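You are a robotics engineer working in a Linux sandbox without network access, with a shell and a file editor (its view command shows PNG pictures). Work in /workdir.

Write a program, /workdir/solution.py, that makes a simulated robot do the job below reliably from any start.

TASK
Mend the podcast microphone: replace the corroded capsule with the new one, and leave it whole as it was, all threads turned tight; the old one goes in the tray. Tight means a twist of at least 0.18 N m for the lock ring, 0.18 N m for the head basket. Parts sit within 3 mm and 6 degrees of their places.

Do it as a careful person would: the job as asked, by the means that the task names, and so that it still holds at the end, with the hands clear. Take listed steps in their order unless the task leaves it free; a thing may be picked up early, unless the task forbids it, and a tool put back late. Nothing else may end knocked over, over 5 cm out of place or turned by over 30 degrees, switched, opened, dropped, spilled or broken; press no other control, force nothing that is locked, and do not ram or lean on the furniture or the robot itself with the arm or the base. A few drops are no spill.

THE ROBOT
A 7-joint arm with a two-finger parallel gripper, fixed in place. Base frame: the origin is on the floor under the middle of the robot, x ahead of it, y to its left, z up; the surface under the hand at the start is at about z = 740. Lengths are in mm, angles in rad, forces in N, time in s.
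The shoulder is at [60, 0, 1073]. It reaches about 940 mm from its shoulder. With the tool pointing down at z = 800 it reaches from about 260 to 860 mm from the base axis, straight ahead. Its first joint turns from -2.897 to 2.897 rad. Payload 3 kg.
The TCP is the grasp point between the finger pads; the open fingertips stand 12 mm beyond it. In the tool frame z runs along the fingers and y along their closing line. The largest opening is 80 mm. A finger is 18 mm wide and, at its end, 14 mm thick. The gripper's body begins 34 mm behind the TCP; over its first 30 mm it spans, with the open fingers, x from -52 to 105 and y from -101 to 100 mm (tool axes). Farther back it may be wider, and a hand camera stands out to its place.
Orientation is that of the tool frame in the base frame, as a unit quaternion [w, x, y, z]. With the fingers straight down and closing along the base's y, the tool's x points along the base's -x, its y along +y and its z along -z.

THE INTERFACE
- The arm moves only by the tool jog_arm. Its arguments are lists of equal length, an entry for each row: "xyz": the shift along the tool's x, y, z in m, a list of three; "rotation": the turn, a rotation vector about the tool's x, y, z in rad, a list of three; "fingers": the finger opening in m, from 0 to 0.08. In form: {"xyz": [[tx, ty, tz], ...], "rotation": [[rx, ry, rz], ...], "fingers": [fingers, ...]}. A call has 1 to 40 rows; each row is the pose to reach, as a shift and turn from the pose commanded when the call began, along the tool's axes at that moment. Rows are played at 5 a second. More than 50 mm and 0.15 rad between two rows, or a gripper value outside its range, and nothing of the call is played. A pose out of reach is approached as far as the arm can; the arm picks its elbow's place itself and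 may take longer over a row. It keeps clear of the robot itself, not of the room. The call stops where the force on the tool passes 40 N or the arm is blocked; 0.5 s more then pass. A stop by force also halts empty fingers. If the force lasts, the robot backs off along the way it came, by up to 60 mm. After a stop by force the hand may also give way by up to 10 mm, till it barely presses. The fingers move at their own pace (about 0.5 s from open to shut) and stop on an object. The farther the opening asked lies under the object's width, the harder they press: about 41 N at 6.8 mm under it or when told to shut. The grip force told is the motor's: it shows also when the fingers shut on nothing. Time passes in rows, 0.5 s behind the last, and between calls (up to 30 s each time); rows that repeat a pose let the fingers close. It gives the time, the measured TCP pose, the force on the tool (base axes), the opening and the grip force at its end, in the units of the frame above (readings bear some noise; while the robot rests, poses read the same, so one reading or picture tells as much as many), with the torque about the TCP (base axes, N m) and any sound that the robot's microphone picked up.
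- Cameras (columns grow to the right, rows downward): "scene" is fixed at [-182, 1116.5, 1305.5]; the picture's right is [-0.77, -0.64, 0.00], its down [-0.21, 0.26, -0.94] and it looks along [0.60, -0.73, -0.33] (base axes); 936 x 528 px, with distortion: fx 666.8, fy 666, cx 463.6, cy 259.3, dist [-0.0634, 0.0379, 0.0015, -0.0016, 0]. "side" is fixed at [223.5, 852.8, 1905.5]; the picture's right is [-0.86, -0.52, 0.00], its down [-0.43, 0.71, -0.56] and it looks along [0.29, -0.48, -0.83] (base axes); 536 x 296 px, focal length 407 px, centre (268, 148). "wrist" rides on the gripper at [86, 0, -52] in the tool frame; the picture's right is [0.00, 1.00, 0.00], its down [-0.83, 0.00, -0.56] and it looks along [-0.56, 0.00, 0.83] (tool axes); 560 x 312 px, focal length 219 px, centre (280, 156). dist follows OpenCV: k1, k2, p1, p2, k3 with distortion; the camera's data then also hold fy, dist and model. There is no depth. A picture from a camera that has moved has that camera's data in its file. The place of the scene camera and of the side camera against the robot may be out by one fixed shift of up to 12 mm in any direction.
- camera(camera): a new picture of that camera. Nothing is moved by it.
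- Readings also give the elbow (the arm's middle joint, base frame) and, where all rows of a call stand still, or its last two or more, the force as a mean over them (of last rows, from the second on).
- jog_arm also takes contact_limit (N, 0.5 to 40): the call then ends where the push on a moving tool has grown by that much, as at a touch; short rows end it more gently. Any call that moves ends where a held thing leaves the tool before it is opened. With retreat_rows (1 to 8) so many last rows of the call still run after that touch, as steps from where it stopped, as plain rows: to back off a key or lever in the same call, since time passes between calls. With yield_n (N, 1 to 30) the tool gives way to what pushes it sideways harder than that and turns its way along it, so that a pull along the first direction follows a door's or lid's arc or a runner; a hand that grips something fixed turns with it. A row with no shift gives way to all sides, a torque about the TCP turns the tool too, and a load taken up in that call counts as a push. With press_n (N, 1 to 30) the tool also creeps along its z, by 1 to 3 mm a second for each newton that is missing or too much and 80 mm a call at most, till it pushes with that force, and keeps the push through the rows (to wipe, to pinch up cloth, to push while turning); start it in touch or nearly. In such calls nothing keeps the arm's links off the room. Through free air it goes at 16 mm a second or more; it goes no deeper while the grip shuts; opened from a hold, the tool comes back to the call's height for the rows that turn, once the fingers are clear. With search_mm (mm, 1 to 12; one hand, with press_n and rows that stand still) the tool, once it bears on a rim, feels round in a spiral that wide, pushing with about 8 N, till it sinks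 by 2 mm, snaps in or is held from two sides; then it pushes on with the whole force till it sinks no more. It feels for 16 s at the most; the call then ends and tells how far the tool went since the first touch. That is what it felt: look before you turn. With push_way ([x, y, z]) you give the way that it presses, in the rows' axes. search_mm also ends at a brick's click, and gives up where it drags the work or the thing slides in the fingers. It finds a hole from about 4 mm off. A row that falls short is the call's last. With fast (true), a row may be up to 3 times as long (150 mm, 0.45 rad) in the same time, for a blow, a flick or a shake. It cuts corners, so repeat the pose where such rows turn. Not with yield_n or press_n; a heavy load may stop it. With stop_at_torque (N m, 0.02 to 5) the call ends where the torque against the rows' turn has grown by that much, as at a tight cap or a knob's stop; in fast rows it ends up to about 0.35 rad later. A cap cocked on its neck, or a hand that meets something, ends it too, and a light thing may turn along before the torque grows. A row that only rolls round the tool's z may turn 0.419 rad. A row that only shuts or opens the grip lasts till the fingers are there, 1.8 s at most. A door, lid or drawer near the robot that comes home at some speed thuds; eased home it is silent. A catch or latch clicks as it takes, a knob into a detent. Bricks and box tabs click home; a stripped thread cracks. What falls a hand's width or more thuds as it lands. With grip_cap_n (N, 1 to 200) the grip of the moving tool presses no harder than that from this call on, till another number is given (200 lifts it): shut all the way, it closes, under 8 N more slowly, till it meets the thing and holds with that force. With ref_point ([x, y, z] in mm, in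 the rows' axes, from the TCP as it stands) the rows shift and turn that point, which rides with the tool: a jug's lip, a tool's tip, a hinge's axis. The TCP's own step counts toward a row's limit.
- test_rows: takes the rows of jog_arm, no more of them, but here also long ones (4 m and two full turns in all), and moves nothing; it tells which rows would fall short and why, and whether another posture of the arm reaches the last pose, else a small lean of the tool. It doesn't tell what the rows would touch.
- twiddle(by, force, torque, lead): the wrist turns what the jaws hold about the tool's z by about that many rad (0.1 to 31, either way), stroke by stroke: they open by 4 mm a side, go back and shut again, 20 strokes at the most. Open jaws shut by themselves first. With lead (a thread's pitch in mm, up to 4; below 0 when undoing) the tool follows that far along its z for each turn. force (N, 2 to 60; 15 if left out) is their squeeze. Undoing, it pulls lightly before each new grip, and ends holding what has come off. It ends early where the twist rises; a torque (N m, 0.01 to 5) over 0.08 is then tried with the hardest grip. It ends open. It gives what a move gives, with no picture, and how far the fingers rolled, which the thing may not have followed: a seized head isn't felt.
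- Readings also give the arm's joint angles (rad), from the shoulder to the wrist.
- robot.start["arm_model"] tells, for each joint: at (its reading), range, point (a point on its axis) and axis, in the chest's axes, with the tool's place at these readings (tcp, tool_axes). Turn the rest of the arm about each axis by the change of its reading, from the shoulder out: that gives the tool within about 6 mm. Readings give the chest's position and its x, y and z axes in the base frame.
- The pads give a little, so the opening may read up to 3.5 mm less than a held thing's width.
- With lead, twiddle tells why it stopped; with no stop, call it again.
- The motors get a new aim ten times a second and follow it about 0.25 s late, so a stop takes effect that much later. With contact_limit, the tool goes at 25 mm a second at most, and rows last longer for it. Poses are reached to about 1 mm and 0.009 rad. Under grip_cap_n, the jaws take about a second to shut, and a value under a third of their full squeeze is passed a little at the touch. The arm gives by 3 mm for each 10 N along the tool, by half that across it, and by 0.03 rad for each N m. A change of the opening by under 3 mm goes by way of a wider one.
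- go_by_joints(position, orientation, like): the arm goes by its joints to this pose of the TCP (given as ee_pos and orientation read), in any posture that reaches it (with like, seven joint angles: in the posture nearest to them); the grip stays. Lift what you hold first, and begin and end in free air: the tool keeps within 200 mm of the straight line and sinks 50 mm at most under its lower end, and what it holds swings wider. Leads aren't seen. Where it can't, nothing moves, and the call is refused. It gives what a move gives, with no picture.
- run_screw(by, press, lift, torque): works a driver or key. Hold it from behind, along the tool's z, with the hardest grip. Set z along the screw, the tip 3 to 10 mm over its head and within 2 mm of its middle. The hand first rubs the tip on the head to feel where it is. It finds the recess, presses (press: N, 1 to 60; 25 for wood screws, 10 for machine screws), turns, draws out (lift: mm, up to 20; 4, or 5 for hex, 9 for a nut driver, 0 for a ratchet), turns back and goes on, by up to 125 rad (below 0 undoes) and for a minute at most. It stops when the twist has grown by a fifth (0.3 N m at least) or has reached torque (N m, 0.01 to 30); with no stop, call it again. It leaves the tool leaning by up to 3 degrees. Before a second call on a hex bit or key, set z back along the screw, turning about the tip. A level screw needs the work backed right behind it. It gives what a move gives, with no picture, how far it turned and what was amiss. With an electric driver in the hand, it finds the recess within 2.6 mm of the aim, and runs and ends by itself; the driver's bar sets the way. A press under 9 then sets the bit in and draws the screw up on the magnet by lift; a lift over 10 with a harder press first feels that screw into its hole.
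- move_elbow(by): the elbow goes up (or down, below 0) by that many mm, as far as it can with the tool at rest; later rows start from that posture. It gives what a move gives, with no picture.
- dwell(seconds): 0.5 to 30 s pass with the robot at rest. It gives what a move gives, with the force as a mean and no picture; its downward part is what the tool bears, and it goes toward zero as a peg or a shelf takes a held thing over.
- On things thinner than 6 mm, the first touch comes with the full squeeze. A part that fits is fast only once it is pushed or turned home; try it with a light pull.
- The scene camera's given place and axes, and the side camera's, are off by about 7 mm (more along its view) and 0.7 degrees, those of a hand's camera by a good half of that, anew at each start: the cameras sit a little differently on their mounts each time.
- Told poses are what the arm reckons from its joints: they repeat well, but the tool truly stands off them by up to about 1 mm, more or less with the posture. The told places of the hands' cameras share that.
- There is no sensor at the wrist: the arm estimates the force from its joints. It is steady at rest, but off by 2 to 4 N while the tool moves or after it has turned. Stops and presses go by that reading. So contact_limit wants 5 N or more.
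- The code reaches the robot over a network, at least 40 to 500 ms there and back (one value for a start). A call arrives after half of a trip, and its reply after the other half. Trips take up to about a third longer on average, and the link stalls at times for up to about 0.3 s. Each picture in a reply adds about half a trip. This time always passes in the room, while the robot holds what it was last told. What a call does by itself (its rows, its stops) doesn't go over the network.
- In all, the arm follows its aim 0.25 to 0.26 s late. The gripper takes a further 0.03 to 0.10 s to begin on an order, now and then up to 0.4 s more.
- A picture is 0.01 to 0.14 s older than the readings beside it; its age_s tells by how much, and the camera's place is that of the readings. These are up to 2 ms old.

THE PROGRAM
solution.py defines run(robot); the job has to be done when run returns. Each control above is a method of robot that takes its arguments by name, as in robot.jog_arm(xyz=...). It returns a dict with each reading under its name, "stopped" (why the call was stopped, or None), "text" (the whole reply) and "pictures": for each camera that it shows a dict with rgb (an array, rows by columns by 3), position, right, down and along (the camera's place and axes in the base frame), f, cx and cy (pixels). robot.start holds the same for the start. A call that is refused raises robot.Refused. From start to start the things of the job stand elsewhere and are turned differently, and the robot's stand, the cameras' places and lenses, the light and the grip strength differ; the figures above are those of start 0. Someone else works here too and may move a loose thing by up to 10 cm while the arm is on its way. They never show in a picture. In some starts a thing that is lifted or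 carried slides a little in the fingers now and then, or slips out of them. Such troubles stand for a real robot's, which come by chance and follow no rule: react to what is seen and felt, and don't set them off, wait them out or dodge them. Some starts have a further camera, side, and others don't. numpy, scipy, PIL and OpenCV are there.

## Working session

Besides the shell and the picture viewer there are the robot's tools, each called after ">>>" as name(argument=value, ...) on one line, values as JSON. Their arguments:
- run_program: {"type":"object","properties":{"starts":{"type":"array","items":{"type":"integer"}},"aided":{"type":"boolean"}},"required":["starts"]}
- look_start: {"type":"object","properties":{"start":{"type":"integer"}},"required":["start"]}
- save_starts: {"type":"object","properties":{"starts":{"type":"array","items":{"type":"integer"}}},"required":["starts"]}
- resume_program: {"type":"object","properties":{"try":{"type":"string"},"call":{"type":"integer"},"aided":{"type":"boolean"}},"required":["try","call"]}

Start 0 reads:
time_s: 0.0
ee_pos: [327.4, 357.7, 1121.5]
orientation: [0.0, 0.0, 1.0, -0.001]
contact_force: [0.0, 0.0, 0.0]
ft_torque: [0.0, 0.0, 0.0]
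gripper_width: 79.9
finger_force: 0.2
joint angles: [0.913, -0.34, 0.016, 2.302, 0.005, 1.182, 0.925]
elbow: [42.1, -21.0, 1397.9]
chest position: [-0.1, -0.0, 1073.0]
chest axes: [[1.0, 0.0, 0.0], [0.0, 1.0, 0.0], [0.0, 0.0, 1.0]]
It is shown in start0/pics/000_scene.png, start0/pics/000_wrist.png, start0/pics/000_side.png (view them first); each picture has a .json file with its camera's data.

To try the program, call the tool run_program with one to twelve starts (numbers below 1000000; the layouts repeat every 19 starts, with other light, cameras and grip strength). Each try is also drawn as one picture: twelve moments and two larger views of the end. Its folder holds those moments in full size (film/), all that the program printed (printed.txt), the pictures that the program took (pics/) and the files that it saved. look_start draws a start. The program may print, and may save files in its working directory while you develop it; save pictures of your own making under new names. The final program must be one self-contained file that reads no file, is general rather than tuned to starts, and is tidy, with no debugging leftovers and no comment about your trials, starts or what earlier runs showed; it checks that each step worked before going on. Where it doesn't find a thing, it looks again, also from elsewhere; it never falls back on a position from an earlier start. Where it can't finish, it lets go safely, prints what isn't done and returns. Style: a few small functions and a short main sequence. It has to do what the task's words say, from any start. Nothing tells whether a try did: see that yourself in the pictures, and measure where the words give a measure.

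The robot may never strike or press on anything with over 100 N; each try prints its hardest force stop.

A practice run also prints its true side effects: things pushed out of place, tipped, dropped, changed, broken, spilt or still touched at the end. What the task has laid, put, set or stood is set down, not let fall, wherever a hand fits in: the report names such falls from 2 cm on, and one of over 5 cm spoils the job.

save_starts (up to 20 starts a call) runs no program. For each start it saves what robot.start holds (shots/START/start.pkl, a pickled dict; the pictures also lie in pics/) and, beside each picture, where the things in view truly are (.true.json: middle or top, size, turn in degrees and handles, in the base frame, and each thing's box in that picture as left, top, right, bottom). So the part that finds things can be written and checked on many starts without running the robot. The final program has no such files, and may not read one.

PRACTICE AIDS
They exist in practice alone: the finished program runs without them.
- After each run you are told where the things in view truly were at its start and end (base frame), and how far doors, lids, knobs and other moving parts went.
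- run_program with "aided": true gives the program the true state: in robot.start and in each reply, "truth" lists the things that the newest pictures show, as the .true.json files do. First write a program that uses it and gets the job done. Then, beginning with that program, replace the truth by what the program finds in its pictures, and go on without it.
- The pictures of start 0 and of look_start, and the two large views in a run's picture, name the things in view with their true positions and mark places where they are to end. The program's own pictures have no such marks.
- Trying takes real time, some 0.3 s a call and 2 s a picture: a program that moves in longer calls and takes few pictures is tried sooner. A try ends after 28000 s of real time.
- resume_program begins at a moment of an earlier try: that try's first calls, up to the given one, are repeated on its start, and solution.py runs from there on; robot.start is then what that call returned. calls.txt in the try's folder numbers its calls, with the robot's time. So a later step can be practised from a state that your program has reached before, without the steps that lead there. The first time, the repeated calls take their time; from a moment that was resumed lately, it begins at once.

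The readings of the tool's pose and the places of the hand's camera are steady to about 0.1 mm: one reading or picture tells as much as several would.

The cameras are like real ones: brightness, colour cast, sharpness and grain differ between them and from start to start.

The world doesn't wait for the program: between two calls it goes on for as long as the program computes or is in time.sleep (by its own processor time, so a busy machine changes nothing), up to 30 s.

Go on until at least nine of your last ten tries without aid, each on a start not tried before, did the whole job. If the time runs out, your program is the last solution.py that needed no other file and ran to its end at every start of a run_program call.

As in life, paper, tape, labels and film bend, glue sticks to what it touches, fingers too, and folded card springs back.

```bash
cd /workdir; ls -laR . | head -50; cat start0/pics/*.json; nproc; free -g
```

```text
.:
total 16
drwxr-xr-x  4 agent agent 4096 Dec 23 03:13 .
drwxr-xr-x 22 root  root  4096 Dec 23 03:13 ..
drwxr-xr-x  2 agent agent 4096 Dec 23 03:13 pics
drwxr-xr-x  3 agent agent 4096 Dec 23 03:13 start0

./pics:
total 8
drwxr-xr-x 2 agent agent 4096 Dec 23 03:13 .
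drwxr-xr-x 4 agent agent 4096 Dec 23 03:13 ..

./start0:
total 12
drwxr-xr-x 3 agent agent 4096 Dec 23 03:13 .
drwxr-xr-x 4 agent agent 4096 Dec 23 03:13 ..
drwxr-xr-x 2 agent agent 4096 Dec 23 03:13 pics

./start0/pics:
total 1192
drwxr-xr-x 2 agent agent   4096 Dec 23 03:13 .
drwxr-xr-x 3 agent agent   4096 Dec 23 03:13 ..
-rw-r--r-- 1 agent agent    277 Jan  1  1970 000_scene.json
-rw-r--r-- 1 agent agent 691611 Jan  1  1970 000_scene.png
-rw-r--r-- 1 agent agent    196 Jan  1  1970 000_side.json
-rw-r--r-- 1 agent agent 268126 Jan  1  1970 000_side.png
-rw-r--r-- 1 agent agent    195 Jan  1  1970 000_wrist.json
-rw-r--r-- 1 agent agent 236710 Jan  1  1970 000_wrist.png
{"position": [-182.0, 1116.5, 1305.5], "right": [-0.772, -0.6356, 0.0], "down": [-0.2121, 0.2577, -0.9427], "along": [0.5991, -0.7278, -0.3338], "f": 666.8, "cx": 463.6, "cy": 259.3, "fy": 666.0, "dist": [-0.0634, 0.0379, 0.0015, -0.0016, 0], "model": "radial", "age_s": 0.123}{"position": [223.5, 852.8, 1905.5], "right": [-0.8564, -0.5163, 0.0], "down": [-0.4293, 0.712, -0.5556], "along": [0.2869, -0.4758, -0.8315], "f": 406.6, "cx": 268.0, "cy": 148.0, "age_s": 0.128}{"position": [240.7, 357.3, 1173.6], "right": [-0.0001, 1.0, -0.0006], "down": [0.8266, 0.0004, 0.5626], "along": [0.5626, -0.0004, -0.8266], "f": 219.4, "cx": 280.0, "cy": 156.0, "age_s": 0.119}2
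               total        used        free      shared  buff/cache   available
Mem:               3           0           3           0           0           3
Swap:              0           0           0
```

View /workdir/start0/pics/000_scene.png

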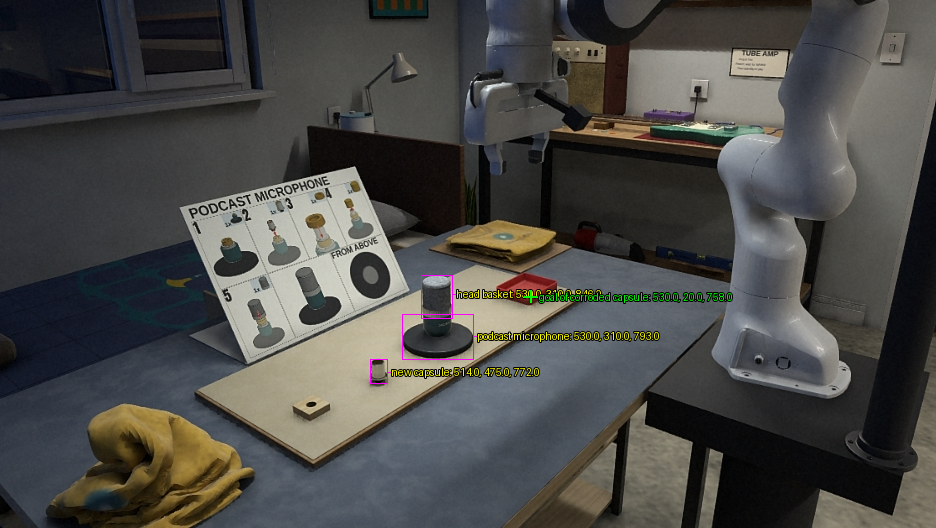

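View /workdir/start0/pics/000_wrist.png

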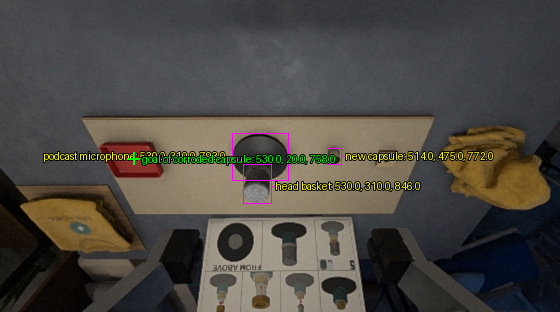

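View /workdir/start0/pics/000_side.png

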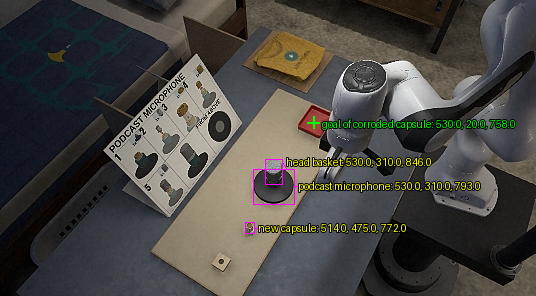

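>>> save_starts(starts=[0,1,2,3,4,5,6,7,8,9,10,11,12,13,14,15,16,17,18])

```text
shots/0: start.pkl, pics/000_scene.true.json, pics/000_wrist.true.json, pics/000_side.true.json
shots/1: start.pkl, pics/000_scene.true.json, pics/000_wrist.true.json, pics/000_side.true.json
shots/2: start.pkl, pics/000_scene.true.json, pics/000_wrist.true.json, pics/000_side.true.json
shots/3: start.pkl, pics/000_scene.true.json, pics/000_wrist.true.json, pics/000_side.true.json
shots/4: start.pkl, pics/000_scene.true.json, pics/000_wrist.true.json, pics/000_side.true.json
shots/5: start.pkl, pics/000_scene.true.json, pics/000_wrist.true.json, pics/000_side.true.json
shots/6: start.pkl, pics/000_scene.true.json, pics/000_wrist.true.json, pics/000_side.true.json
shots/7: start.pkl, pics/000_scene.true.json, pics/000_wrist.true.json, pics/000_side.true.json
shots/8: start.pkl, pics/000_scene.true.json, pics/000_wrist.true.json, pics/000_side.true.json
shots/9: start.pkl, pics/000_scene.true.json, pics/000_wrist.true.json, pics/000_side.true.json
shots/10: start.pkl, pics/000_scene.true.json, pics/000_wrist.true.json, pics/000_side.true.json
shots/11: start.pkl, pics/000_scene.true.json, pics/000_wrist.true.json, pics/000_side.true.json
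shots/12: start.pkl, pics/000_scene.true.json, pics/000_wrist.true.json, pics/000_side.true.json
shots/13: start.pkl, pics/000_scene.true.json, pics/000_wrist.true.json, pics/000_side.true.json
shots/14: start.pkl, pics/000_scene.true.json, pics/000_wrist.true.json, pics/000_side.true.json
shots/15: start.pkl, pics/000_scene.true.json, pics/000_wrist.true.json, pics/000_side.true.json
shots/16: start.pkl, pics/000_scene.true.json, pics/000_wrist.true.json, pics/000_side.true.json
shots/17: start.pkl, pics/000_scene.true.json, pics/000_wrist.true.json, pics/000_side.true.json
shots/18: start.pkl, pics/000_scene.true.json, pics/000_wrist.true.json, pics/000_side.true.json
```

```bash
cd /workdir; ls -R shots | head -40; cat shots/0/pics/*.true.json; python3 -c "
import pickle
d=pickle.load(open('shots/0/start.pkl','rb'))
for k,v in d.items():
    if k!='pictures': print(k,v)
for k,v in d['pictures'].items():
    print(k,{a:b for a,b in v.items() if a!='rgb'})
"; python3 -c "import cv2,scipy,numpy;print(cv2.__version__,scipy.__version__,numpy.__version__)"; pip list 2>/dev/null
```

```text
shots:
0
1
10
11
12
13
14
15
16
17
18
2
3
4
5
6
7
8
9

shots/0:
pics
start.pkl

shots/0/pics:
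000_scene.json
000_scene.png
000_scene.true.json
000_side.json
000_side.png
000_side.true.json
000_wrist.json
000_wrist.png
000_wrist.true.json

shots/1:
pics
start.pkl

{"time_s": 0.0, "things": [{"name": "new capsule", "centre": [514.0, 475.0, 772.0], "size": [28.0, 28.0, 36.0], "yaw": -63.0, "tilt": 0, "foot_top_z": [754.0, 790.0], "box": [370, 359, 387, 383]}, {"name": "head basket", "centre": [530.0, 310.0, 846.0], "size": [52.0, 52.0, 64.0], "yaw": -90.0, "tilt": 0, "foot_top_z": [814.0, 878.0], "box": [421, 275, 452, 318]}, {"name": "tray", "top": [530.0, 20.0, 758.0], "size": [100.0, 80.0], "yaw": -90.0}, {"name": "podcast microphone", "centre": [530.0, 310.0, 793.0], "size": [128.0, 128.0, 79.0], "yaw": -90.0, "tilt": 0, "foot_top_z": [754.0, 833.0], "box": [402, 314, 473, 359]}]}{"time_s": 0.0, "things": [{"name": "new capsule", "centre": [514.0, 475.0, 772.0], "size": [28.0, 28.0, 36.0], "yaw": -63.0, "tilt": 0, "foot_top_z": [754.0, 790.0], "box": [245, 222, 254, 233]}, {"name": "head basket", "centre": [530.0, 310.0, 846.0], "size": [52.0, 52.0, 64.0], "yaw": -90.0, "tilt": 0, "foot_top_z": [814.0, 878.0], "box": [265, 159, 282, 184]}, {"name": "tray", "top": [530.0, 20.0, 758.0], "size": [100.0, 80.0], "yaw": -90.0}, {"name": "podcast microphone", "centre": [530.0, 310.0, 793.0], "size": [128.0, 128.0, 79.0], "yaw": -90.0, "tilt": 0, "foot_top_z": [754.0, 833.0], "box": [253, 169, 294, 204]}]}{"time_s": 0.0, "things": [{"name": "new capsule", "centre": [514.0, 475.0, 772.0], "size": [28.0, 28.0, 36.0], "yaw": -63.0, "tilt": 0, "foot_top_z": [754.0, 790.0], "box": [327, 148, 341, 164]}, {"name": "head basket", "centre": [530.0, 310.0, 846.0], "size": [52.0, 52.0, 64.0], "yaw": -90.0, "tilt": 0, "foot_top_z": [814.0, 878.0], "box": [243, 164, 271, 203]}, {"name":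 "tray", "top": [530.0, 20.0, 758.0], "size": [100.0, 80.0], "yaw": -90.0}, {"name": "podcast microphone", "centre": [530.0, 310.0, 793.0], "size": [128.0, 128.0, 79.0], "yaw": -90.0, "tilt": 0, "foot_top_z": [754.0, 833.0], "box": [232, 133, 288, 180]}]}stopped None
text time_s: 0.0
ee_pos: [327.4, 357.7, 1121.5]
orientation: [0.0, 0.0, 1.0, -0.001]
contact_force: [0.0, 0.0, 0.0]
ft_torque: [0.0, 0.0, 0.0]
gripper_width: 79.9
finger_force: 0.2
joint angles: [0.913, -0.34, 0.016, 2.302, 0.005, 1.182, 0.925]
elbow: [42.1, -21.0, 1397.9]
chest position: [-0.1, -0.0, 1073.0]
chest axes: [[1.0, 0.0, 0.0], [0.0, 1.0, 0.0], [0.0, 0.0, 1.0]]
time_s 0.0
ee_pos [327.4, 357.7, 1121.5]
orientation [0.0, 0.0, 1.0, -0.001]
contact_force [0.0, 0.0, 0.0]
ft_torque [0.0, 0.0, 0.0]
gripper_width 79.9
finger_force 0.2
joint angles [0.913, -0.34, 0.016, 2.302, 0.005, 1.182, 0.925]
elbow [42.1, -21.0, 1397.9]
chest position [-0.1, -0.0, 1073.0]
chest axes [[1.0, 0.0, 0.0], [0.0, 1.0, 0.0], [0.0, 0.0, 1.0]]
arm_model {'at': [0.91211, -0.34104, 0.01536, 2.30226, 0.00436, 1.18089, 0.92433], 'range': [[-2.86234, 2.86234], [-1.72788, 1.72788], [-2.86234, 2.86234], [0.10472, 3.03687], [-2.86234, 2.86234], [-0.57596, 3.12414], [-3.64774, 2.07694]], 'point': [[60.0, 0.0, 0.0], [60.0, 0.0, 0.0], [-4.7, -83.6, 297.8], [41.9, -21.3, 325.4], [274.3, 287.5, 255.5], [274.3, 287.5, 255.5], [327.4, 357.6, 148.4]], 'axis': [[0.0, 0.0, 1.0], [-0.7908, 0.6121, 0.0], [-0.2047, -0.2644, 0.9424], [-0.7995, 0.6006, -0.0051], [0.557, 0.7381, -0.3807], [-0.7985, 0.602, -0.0011], [0.0005, -0.0011, -1.0]], 'slides': [False, False, False, False, False, False, False], 'tcp': [327.4, 357.5, 48.4], 'tool_axes': [[-1.0, -0.0005, -0.0005], [-0.0005, 1.0, -0.0011], [0.0005, -0.0011, -1.0]]}
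scene {'position': array([-182. , 1116.5, 1305.5]), 'right': array([-0.772 , -0.6356,  0.    ]), 'down': array([-0.2121,  0.2577, -0.9427]), 'along': array([ 0.5991, -0.7278, -0.3338]), 'f': 666.8, 'cx': 463.6, 'cy': 259.3, 'fy': 666.0, 'dist': array([-0.0634,  0.0379,  0.0015, -0.0016,  0.    ]), 'model': 'radial', 'age_s': 0.123}
wrist {'position': array([ 240.7,  357.3, 1173.6]), 'right': array([-1.e-04,  1.e+00, -6.e-04]), 'down': array([8.266e-01, 4.000e-04, 5.626e-01]), 'along': array([ 5.626e-01, -4.000e-04, -8.266e-01]), 'f': 219.4, 'cx': 280.0, 'cy': 156.0, 'age_s': 0.119}
side {'position': array([ 223.5,  852.8, 1905.5]), 'right': array([-0.8564, -0.5163,  0.    ]), 'down': array([-0.4293,  0.712 , -0.5556]), 'along': array([ 0.2869, -0.4758, -0.8315]), 'f': 406.6, 'cx': 268.0, 'cy': 148.0, 'age_s': 0.128}
4.12.0 1.16.1 2.3.5
```

```bash
cd /workdir; cat > summ.py <<'E'
import json,pickle,numpy as np,cv2
for s in range(19):
    d=pickle.load(open(f'shots/{s}/start.pkl','rb'))
    print(s,d['ee_pos'],d['orientation'],d['joint angles'],d['chest position'],list(d['pictures']),[p['rgb'].shape for p in d['pictures'].values()], d['pictures']['wrist']['f'])
    th={}
    for c in d['pictures']:
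        for t in json.load(open(f'shots/{s}/pics/000_{c}.true.json'))['things']: th[t['name']]=t
    for t in th.values(): print('    ',{k:v for k,v in t.items() if k!='box'})
E
python3 summ.py
python3 -c "
import pickle,numpy as np,cv2
for cam,sz in (('wrist',(560,312)),('scene',(624,352))):
  ims=[cv2.resize(pickle.load(open(f'shots/{s}/start.pkl','rb'))['pictures'][cam]['rgb'],sz) for s in range(19)]
  ims+= [ims[0]*0]*2
  cv2.imwrite(f'pics/all_{cam}_a.png',np.vstack([np.hstack(ims[i*3:i*3+3]) for i in range(4)])[...,::-1])
  cv2.imwrite(f'pics/all_{cam}_b.png',np.vstack([np.hstack(ims[i*3:i*3+3]) for i in range(4,7)])[...,::-1])
im=pickle.load(open(f'shots/0/start.pkl','rb'))['pictures']['scene']['rgb']
cv2.imwrite('pics/z.png',cv2.resize(im[150:430,170:580],None,fx=4,fy=4,interpolation=cv2.INTER_CUBIC)[...,::-1])
"
```

```text
0 [327.4, 357.7, 1121.5] [0.0, 0.0, 1.0, -0.001] [0.913, -0.34, 0.016, 2.302, 0.005, 1.182, 0.925] [-0.1, -0.0, 1073.0] ['scene', 'wrist', 'side'] [(528, 936, 3), (312, 560, 3), (296, 536, 3)] 219.4
     {'name': 'new capsule', 'centre': [514.0, 475.0, 772.0], 'size': [28.0, 28.0, 36.0], 'yaw': -63.0, 'tilt': 0, 'foot_top_z': [754.0, 790.0]}
     {'name': 'head basket', 'centre': [530.0, 310.0, 846.0], 'size': [52.0, 52.0, 64.0], 'yaw': -90.0, 'tilt': 0, 'foot_top_z': [814.0, 878.0]}
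     {'name': 'tray', 'top': [530.0, 20.0, 758.0], 'size': [100.0, 80.0], 'yaw': -90.0}
     {'name': 'podcast microphone', 'centre': [530.0, 310.0, 793.0], 'size': [128.0, 128.0, 79.0], 'yaw': -90.0, 'tilt': 0, 'foot_top_z': [754.0, 833.0]}
1 [444.5, -59.0, 1051.7] [0.001, 0.001, 1.0, -0.001] [-0.136, -0.468, -0.016, 2.597, -0.009, 1.011, -0.143] [0.0, 0.1, 1073.0] ['scene', 'wrist', 'side'] [(528, 936, 3), (312, 560, 3), (296, 536, 3)] 219.4
     {'name': 'new capsule', 'centre': [628.0, 509.0, 772.0], 'size': [28.0, 28.0, 36.0], 'yaw': 60.0, 'tilt': 0, 'foot_top_z': [754.0, 790.0]}
     {'name': 'head basket', 'centre': [680.0, 260.0, 846.0], 'size': [52.0, 52.0, 64.0], 'yaw': -90.0, 'tilt': 0, 'foot_top_z': [814.0, 878.0]}
     {'name': 'tray', 'top': [680.0, -30.0, 758.0], 'size': [100.0, 80.0], 'yaw': -90.0}
     {'name': 'red scrap tray', 'centre': [680.0, -30.0, 765.0], 'size': [110.0, 90.0, 22.0], 'yaw': -90.0, 'tilt': 0, 'foot_top_z': [754.0, 776.0]}
2 [386.8, 359.8, 1092.9] [-0.001, 0.0, 1.0, 0.0] [0.815, -0.199, 0.017, 2.238, 0.005, 1.105, 0.829] [-0.0, -0.0, 1073.0] ['scene', 'wrist', 'side'] [(528, 936, 3), (312, 560, 3), (296, 536, 3)] 219.4
     {'name': 'new capsule', 'centre': [736.0, 451.0, 772.0], 'size': [28.0, 28.0, 36.0], 'yaw': 52.0, 'tilt': 0, 'foot_top_z': [754.0, 790.0]}
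     {'name': 'head basket', 'centre': [680.0, 310.0, 846.0], 'size': [52.0, 52.0, 64.0], 'yaw': -90.0, 'tilt': 0, 'foot_top_z': [814.0, 878.0]}
     {'name': 'tray', 'top': [680.0, 20.0, 758.0], 'size': [100.0, 80.0], 'yaw': -90.0}
     {'name': 'podcast microphone', 'centre': [680.0, 310.0, 793.0], 'size': [128.0, 128.0, 79.0], 'yaw': -90.0, 'tilt': 0, 'foot_top_z': [754.0, 833.0]}
3 [398.4, 276.3, 1066.0] [0.0, -0.001, 1.0, 0.0] [0.648, -0.326, 0.035, 2.435, 0.014, 1.033, 0.672] [0.2, -0.1, 1073.1] ['scene', 'wrist', 'side'] [(528, 936, 3), (312, 560, 3), (296, 536, 3)] 219.4
     {'name': 'new capsule', 'centre': [682.0, 613.0, 772.0], 'size': [28.0, 28.0, 36.0], 'yaw': 151.0, 'tilt': 0, 'foot_top_z': [754.0, 790.0]}
     {'name': 'head basket', 'centre': [630.0, 360.0, 846.0], 'size': [52.0, 52.0, 64.0], 'yaw': -90.0, 'tilt': 0, 'foot_top_z': [814.0, 878.0]}
     {'name': 'tray', 'top': [630.0, 70.0, 758.0], 'size': [100.0, 80.0], 'yaw': -90.0}
     {'name': 'podcast microphone', 'centre': [630.0, 360.0, 793.0], 'size': [128.0, 128.0, 79.0], 'yaw': -90.0, 'tilt': 0, 'foot_top_z': [754.0, 833.0]}
     {'name': 'beige kit board', 'centre': [680.0, 360.0, 753.0], 'size': [740.0, 300.0, 26.0], 'yaw': -90.0, 'tilt': 0, 'foot_top_z': [740.0, 766.0]}
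     {'name': 'red scrap tray', 'centre': [630.0, 70.0, 765.0], 'size': [110.0, 90.0, 22.0], 'yaw': -90.0, 'tilt': 0, 'foot_top_z': [754.0, 776.0]}
4 [384.3, 295.3, 1058.2] [-0.002, 0.001, 1.0, 0.0] [0.733, -0.311, 0.005, 2.44, 0.003, 1.014, 0.737] [0.1, -0.0, 1072.9] ['scene', 'wrist', 'side'] [(528, 936, 3), (312, 560, 3), (296, 536, 3)] 219.4
     {'name': 'new capsule', 'centre': [609.0, 540.0, 772.0], 'size': [28.0, 28.0, 36.0], 'yaw': 153.0, 'tilt': 0, 'foot_top_z': [754.0, 790.0]}
     {'name': 'head basket', 'centre': [530.0, 360.0, 846.0], 'size': [52.0, 52.0, 64.0], 'yaw': -90.0, 'tilt': 0, 'foot_top_z': [814.0, 878.0]}
     {'name': 'tray', 'top': [530.0, 70.0, 758.0], 'size': [100.0, 80.0], 'yaw': -90.0}
     {'name': 'podcast microphone', 'centre': [530.0, 360.0, 793.0], 'size': [128.0, 128.0, 79.0], 'yaw': -90.0, 'tilt': 0, 'foot_top_z': [754.0, 833.0]}
     {'name': 'beige kit board', 'centre': [580.0, 360.0, 753.0], 'size': [740.0, 300.0, 26.0], 'yaw': -90.0, 'tilt': 0, 'foot_top_z': [740.0, 766.0]}
     {'name': 'red scrap tray', 'centre': [530.0, 70.0, 765.0], 'size': [110.0, 90.0, 22.0], 'yaw': -90.0, 'tilt': 0, 'foot_top_z': [754.0, 776.0]}
5 [528.0, -16.8, 1037.4] [0.0, 0.0, 1.0, 0.0] [-0.003, -0.195, -0.031, 2.382, -0.007, 0.955, -0.03] [-0.1, -0.1, 1073.1] ['scene', 'wrist', 'side'] [(528, 936, 3), (312, 560, 3), (296, 536, 3)] 219.4
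     {'name': 'new capsule', 'centre': [550.0, 641.0, 772.0], 'size': [28.0, 28.0, 36.0], 'yaw': -80.0, 'tilt': 0, 'foot_top_z': [754.0, 790.0]}
     {'name': 'head basket', 'centre': [530.0, 310.0, 846.0], 'size': [52.0, 52.0, 64.0], 'yaw': -90.0, 'tilt': 0, 'foot_top_z': [814.0, 878.0]}
     {'name': 'tray', 'top': [530.0, 20.0, 758.0], 'size': [100.0, 80.0], 'yaw': -90.0}
     {'name': 'red scrap tray', 'centre': [530.0, 20.0, 765.0], 'size': [110.0, 90.0, 22.0], 'yaw': -90.0, 'tilt': 0, 'foot_top_z': [754.0, 776.0]}
     {'name': 'folded yellow t-shirt', 'centre': [772.0, -217.0, 756.0], 'size': [215.0, 244.0, 21.0], 'yaw': -91.0, 'tilt': 0, 'foot_top_z': [744.0, 768.0]}
     {'name': 'podcast microphone', 'centre': [530.0, 310.0, 793.0], 'size': [128.0, 128.0, 79.0], 'yaw': -90.0, 'tilt': 0, 'foot_top_z': [754.0, 833.0]}
     {'name': 'pile board', 'centre': [770.0, -215.0, 743.0], 'size': [240.0, 290.0, 6.0], 'yaw': -90.0, 'tilt': 0, 'foot_top_z': [740.0, 746.0]}
     {'name': 'beige kit board', 'centre': [580.0, 310.0, 753.0], 'size': [740.0, 300.0, 26.0], 'yaw': -90.0, 'tilt': 0, 'foot_top_z': [740.0, 766.0]}
6 [517.6, -89.6, 1073.7] [0.0, 0.0, 1.0, 0.0] [-0.058, -0.246, -0.129, 2.334, -0.037, 1.052, -0.164] [0.1, 0.0, 1072.9] ['scene', 'wrist', 'side'] [(528, 936, 3), (312, 560, 3), (296, 536, 3)] 219.4
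     {'name': 'new capsule', 'centre': [668.0, 489.0, 772.0], 'size': [28.0, 28.0, 36.0], 'yaw': 91.0, 'tilt': 0, 'foot_top_z': [754.0, 790.0]}
     {'name': 'head basket', 'centre': [630.0, 360.0, 846.0], 'size': [52.0, 52.0, 64.0], 'yaw': -90.0, 'tilt': 0, 'foot_top_z': [814.0, 878.0]}
     {'name': 'tray', 'top': [630.0, 70.0, 758.0], 'size': [100.0, 80.0], 'yaw': -90.0}
     {'name': 'red scrap tray', 'centre': [630.0, 70.0, 765.0], 'size': [110.0, 90.0, 22.0], 'yaw': -90.0, 'tilt': 0, 'foot_top_z': [754.0, 776.0]}
7 [248.6, 493.3, 1094.0] [0.0, 0.0, 1.0, 0.0] [1.183, -0.075, 0.021, 2.096, 0.002, 1.119, 1.204] [0.1, 0.0, 1072.9] ['scene', 'wrist', 'side'] [(528, 936, 3), (312, 560, 3), (296, 536, 3)] 219.4
     {'name': 'new capsule', 'centre': [648.0, 495.0, 772.0], 'size': [28.0, 28.0, 36.0], 'yaw': 94.0, 'tilt': 0, 'foot_top_z': [754.0, 790.0]}
     {'name': 'head basket', 'centre': [580.0, 260.0, 846.0], 'size': [52.0, 52.0, 64.0], 'yaw': -90.0, 'tilt': 0, 'foot_top_z': [814.0, 878.0]}
     {'name': 'tray', 'top': [580.0, -30.0, 758.0], 'size': [100.0, 80.0], 'yaw': -90.0}
8 [384.4, -2.9, 1059.6] [0.0, 0.0, 1.0, 0.0] [0.143, -0.716, -0.143, 2.747, -0.105, 1.107, 0.082] [-0.1, 0.1, 1072.9] ['scene', 'wrist', 'side'] [(528, 936, 3), (312, 560, 3), (296, 536, 3)] 219.4
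     {'name': 'new capsule', 'centre': [507.0, 718.0, 753.0], 'size': [28.0, 28.0, 36.0], 'yaw': 5.0, 'tilt': 97, 'foot_top_z': [731.0, 774.0]}
     {'name': 'head basket', 'centre': [530.0, 310.0, 846.0], 'size': [52.0, 52.0, 64.0], 'yaw': -90.0, 'tilt': 0, 'foot_top_z': [814.0, 878.0]}
     {'name': 'tray', 'top': [530.0, 20.0, 758.0], 'size': [100.0, 80.0], 'yaw': -90.0}
     {'name': 'red scrap tray', 'centre': [530.0, 20.0, 765.0], 'size': [110.0, 90.0, 22.0], 'yaw': -90.0, 'tilt': 0, 'foot_top_z': [754.0, 776.0]}
     {'name': 'podcast microphone', 'centre': [530.0, 310.0, 793.0], 'size': [128.0, 128.0, 79.0], 'yaw': -90.0, 'tilt': 0, 'foot_top_z': [754.0, 833.0]}
9 [411.1, 71.0, 1055.3] [0.0, 0.0, 1.0, 0.0] [0.197, -0.578, 0.002, 2.672, 0.002, 1.047, 0.199] [0.1, 0.0, 1072.9] ['scene', 'wrist', 'side'] [(528, 936, 3), (312, 560, 3), (296, 536, 3)] 219.4
     {'name': 'new capsule', 'centre': [516.0, 619.0, 772.0], 'size': [28.0, 28.0, 36.0], 'yaw': 45.0, 'tilt': 0, 'foot_top_z': [754.0, 790.0]}
     {'name': 'head basket', 'centre': [530.0, 410.0, 846.0], 'size': [52.0, 52.0, 64.0], 'yaw': -90.0, 'tilt': 0, 'foot_top_z': [814.0, 878.0]}
     {'name': 'tray', 'top': [530.0, 120.0, 758.0], 'size': [100.0, 80.0], 'yaw': -90.0}
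     {'name': 'red scrap tray', 'centre': [530.0, 120.0, 765.0], 'size': [110.0, 90.0, 22.0], 'yaw': -90.0, 'tilt': 0, 'foot_top_z': [754.0, 776.0]}
10 [400.6, 88.5, 1070.5] [0.0, 0.0, 1.0, 0.0] [0.248, -0.618, 0.005, 2.66, 0.003, 1.1, 0.251] [0.1, 0.0, 1072.9] ['scene', 'wrist', 'side'] [(528, 936, 3), (312, 560, 3), (296, 536, 3)] 219.4
     {'name': 'new capsule', 'centre': [594.0, 565.0, 772.0], 'size': [28.0, 28.0, 36.0], 'yaw': -117.0, 'tilt': 0, 'foot_top_z': [754.0, 790.0]}
     {'name': 'head basket', 'centre': [530.0, 260.0, 846.0], 'size': [52.0, 52.0, 64.0], 'yaw': -90.0, 'tilt': 0, 'foot_top_z': [814.0, 878.0]}
     {'name': 'tray', 'top': [530.0, -30.0, 758.0], 'size': [100.0, 80.0], 'yaw': -90.0}
     {'name': 'red scrap tray', 'centre': [530.0, -30.0, 765.0], 'size': [110.0, 90.0, 22.0], 'yaw': -90.0, 'tilt': 0, 'foot_top_z': [754.0, 776.0]}
     {'name': 'podcast microphone', 'centre': [530.0, 260.0, 793.0], 'size': [128.0, 128.0, 79.0], 'yaw': -90.0, 'tilt': 0, 'foot_top_z': [754.0, 833.0]}
     {'name': 'beige kit board', 'centre': [580.0, 260.0, 753.0], 'size': [740.0, 300.0, 26.0], 'yaw': -90.0, 'tilt': 0, 'foot_top_z': [740.0, 766.0]}
11 [201.5, 368.1, 1126.3] [0.0, 0.0, 1.0, 0.0] [1.166, -0.511, 0.033, 2.435, 0.017, 1.216, 1.189] [-0.1, -0.0, 1073.1] ['scene', 'wrist', 'side'] [(528, 936, 3), (312, 560, 3), (296, 536, 3)] 219.4
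     {'name': 'new capsule', 'centre': [506.0, 532.0, 772.0], 'size': [28.0, 28.0, 36.0], 'yaw': 179.0, 'tilt': 0, 'foot_top_z': [754.0, 790.0]}
     {'name': 'head basket', 'centre': [530.0, 360.0, 846.0], 'size': [52.0, 52.0, 64.0], 'yaw': -90.0, 'tilt': 0, 'foot_top_z': [814.0, 878.0]}
     {'name': 'tray', 'top': [530.0, 70.0, 758.0], 'size': [100.0, 80.0], 'yaw': -90.0}
12 [82.9, 414.4, 1025.2] [-0.001, 0.0, 1.0, 0.0] [1.279, -0.353, 0.232, 2.562, 0.101, 0.927, 1.438] [-0.0, 0.1, 1073.0] ['scene', 'wrist', 'side'] [(528, 936, 3), (312, 560, 3), (296, 536, 3)] 219.4
     {'name': 'new capsule', 'centre': [547.0, 549.0, 772.0], 'size': [28.0, 28.0, 36.0], 'yaw': -19.0, 'tilt': 0, 'foot_top_z': [754.0, 790.0]}
     {'name': 'head basket', 'centre': [580.0, 410.0, 846.0], 'size': [52.0, 52.0, 64.0], 'yaw': -90.0, 'tilt': 0, 'foot_top_z': [814.0, 878.0]}
     {'name': 'tray', 'top': [580.0, 120.0, 758.0], 'size': [100.0, 80.0], 'yaw': -90.0}
13 [134.3, 426.5, 1100.9] [0.0, 0.0, 1.0, 0.0] [1.367, -0.37, 0.03, 2.382, 0.012, 1.129, 1.388] [-0.1, -0.1, 1072.8] ['scene', 'wrist', 'side'] [(528, 936, 3), (312, 560, 3), (296, 536, 3)] 219.4
     {'name': 'new capsule', 'centre': [252.0, 699.0, 772.0], 'size': [28.0, 28.0, 36.0], 'yaw': -9.0, 'tilt': 0, 'foot_top_z': [754.0, 790.0]}
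     {'name': 'head basket', 'centre': [545.0, 488.0, 846.0], 'size': [52.0, 52.0, 64.0], 'yaw': -45.0, 'tilt': 0, 'foot_top_z': [814.0, 878.0]}
     {'name': 'tray', 'top': [750.0, 283.0, 758.0], 'size': [100.0, 80.0], 'yaw': -45.0}
14 [428.6, 227.0, 1038.5] [-0.001, 0.0, 1.0, 0.0] [0.525, -0.305, 0.026, 2.491, 0.009, 0.958, 0.545] [-0.0, 0.0, 1072.8] ['scene', 'wrist', 'side'] [(528, 936, 3), (312, 560, 3), (296, 536, 3)] 219.4
     {'name': 'new capsule', 'centre': [541.0, 563.0, 772.0], 'size': [28.0, 28.0, 36.0], 'yaw': 12.0, 'tilt': 0, 'foot_top_z': [754.0, 790.0]}
     {'name': 'head basket', 'centre': [530.0, 210.0, 846.0], 'size': [52.0, 52.0, 64.0], 'yaw': -90.0, 'tilt': 0, 'foot_top_z': [814.0, 878.0]}
     {'name': 'tray', 'top': [530.0, -80.0, 758.0], 'size': [100.0, 80.0], 'yaw': -90.0}
     {'name': 'podcast microphone', 'centre': [530.0, 210.0, 793.0], 'size': [128.0, 128.0, 79.0], 'yaw': -90.0, 'tilt': 0, 'foot_top_z': [754.0, 833.0]}
     {'name': 'beige kit board', 'centre': [580.0, 210.0, 753.0], 'size': [740.0, 300.0, 26.0], 'yaw': -90.0, 'tilt': 0, 'foot_top_z': [740.0, 766.0]}
     {'name': 'red scrap tray', 'centre': [530.0, -80.0, 765.0], 'size': [110.0, 90.0, 22.0], 'yaw': -90.0, 'tilt': 0, 'foot_top_z': [754.0, 776.0]}
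15 [225.5, 512.4, 1105.1] [0.0, 0.0, 1.0, 0.0] [1.243, -0.052, 0.016, 2.04, 0.0, 1.152, 1.258] [0.2, -0.1, 1073.0] ['scene', 'wrist', 'side'] [(528, 936, 3), (312, 560, 3), (296, 536, 3)] 219.4
     {'name': 'new capsule', 'centre': [570.0, 553.0, 772.0], 'size': [28.0, 28.0, 36.0], 'yaw': -97.0, 'tilt': 0, 'foot_top_z': [754.0, 790.0]}
     {'name': 'head basket', 'centre': [530.0, 360.0, 846.0], 'size': [52.0, 52.0, 64.0], 'yaw': -90.0, 'tilt': 0, 'foot_top_z': [814.0, 878.0]}
     {'name': 'tray', 'top': [530.0, 70.0, 758.0], 'size': [100.0, 80.0], 'yaw': -90.0}
16 [470.2, 227.7, 1024.3] [0.0, 0.0, 1.0, 0.0] [0.506, -0.176, 0.0, 2.398, 0.0, 0.92, 0.506] [-0.0, 0.2, 1073.1] ['scene', 'wrist', 'side'] [(528, 936, 3), (312, 560, 3), (296, 536, 3)] 219.4
     {'name': 'new capsule', 'centre': [340.0, 727.0, 753.0], 'size': [28.0, 28.0, 36.0], 'yaw': 50.0, 'tilt': 97, 'foot_top_z': [731.0, 774.0]}
     {'name': 'head basket', 'centre': [615.0, 417.0, 846.0], 'size': [52.0, 52.0, 64.0], 'yaw': -45.0, 'tilt': 0, 'foot_top_z': [814.0, 878.0]}
     {'name': 'tray', 'top': [820.0, 212.0, 758.0], 'size': [100.0, 80.0], 'yaw': -45.0}
     {'name': 'podcast microphone', 'centre': [615.0, 417.0, 793.0], 'size': [128.0, 128.0, 79.0], 'yaw': -45.0, 'tilt': 0, 'foot_top_z': [754.0, 833.0]}
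     {'name': 'beige kit board', 'centre': [651.0, 452.0, 753.0], 'size': [740.0, 300.0, 26.0], 'yaw': -45.0, 'tilt': 0, 'foot_top_z': [740.0, 766.0]}
     {'name': 'red scrap tray', 'centre': [820.0, 212.0, 765.0], 'size': [110.0, 90.0, 22.0], 'yaw': -45.0, 'tilt': 0, 'foot_top_z': [754.0, 776.0]}
17 [340.9, 345.5, 1095.4] [0.002, -0.001, 1.0, 0.0] [0.883, -0.328, 0.005, 2.36, 0.0, 1.108, 0.887] [-0.1, -0.1, 1073.0] ['scene', 'wrist', 'side'] [(528, 936, 3), (312, 560, 3), (296, 536, 3)] 219.4
     {'name': 'new capsule', 'centre': [735.0, 577.0, 772.0], 'size': [28.0, 28.0, 36.0], 'yaw': 38.0, 'tilt': 0, 'foot_top_z': [754.0, 790.0]}
     {'name': 'head basket', 'centre': [680.0, 210.0, 846.0], 'size': [52.0, 52.0, 64.0], 'yaw': -90.0, 'tilt': 0, 'foot_top_z': [814.0, 878.0]}
     {'name': 'tray', 'top': [680.0, -80.0, 758.0], 'size': [100.0, 80.0], 'yaw': -90.0}
18 [257.3, 407.1, 1059.3] [0.0, 0.001, 1.0, 0.0] [1.107, -0.271, 0.012, 2.4, 0.005, 1.012, 1.119] [-0.0, 0.1, 1072.9] ['scene', 'wrist', 'side'] [(528, 936, 3), (312, 560, 3), (296, 536, 3)] 219.4
     {'name': 'new capsule', 'centre': [569.0, 529.0, 772.0], 'size': [28.0, 28.0, 36.0], 'yaw': -40.0, 'tilt': 0, 'foot_top_z': [754.0, 790.0]}
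     {'name': 'head basket', 'centre': [530.0, 310.0, 846.0], 'size': [52.0, 52.0, 64.0], 'yaw': -90.0, 'tilt': 0, 'foot_top_z': [814.0, 878.0]}
     {'name': 'tray', 'top': [530.0, 20.0, 758.0], 'size': [100.0, 80.0], 'yaw': -90.0}
     {'name': 'podcast microphone', 'centre': [530.0, 310.0, 793.0], 'size': [128.0, 128.0, 79.0], 'yaw': -90.0, 'tilt': 0, 'foot_top_z': [754.0, 833.0]}
```

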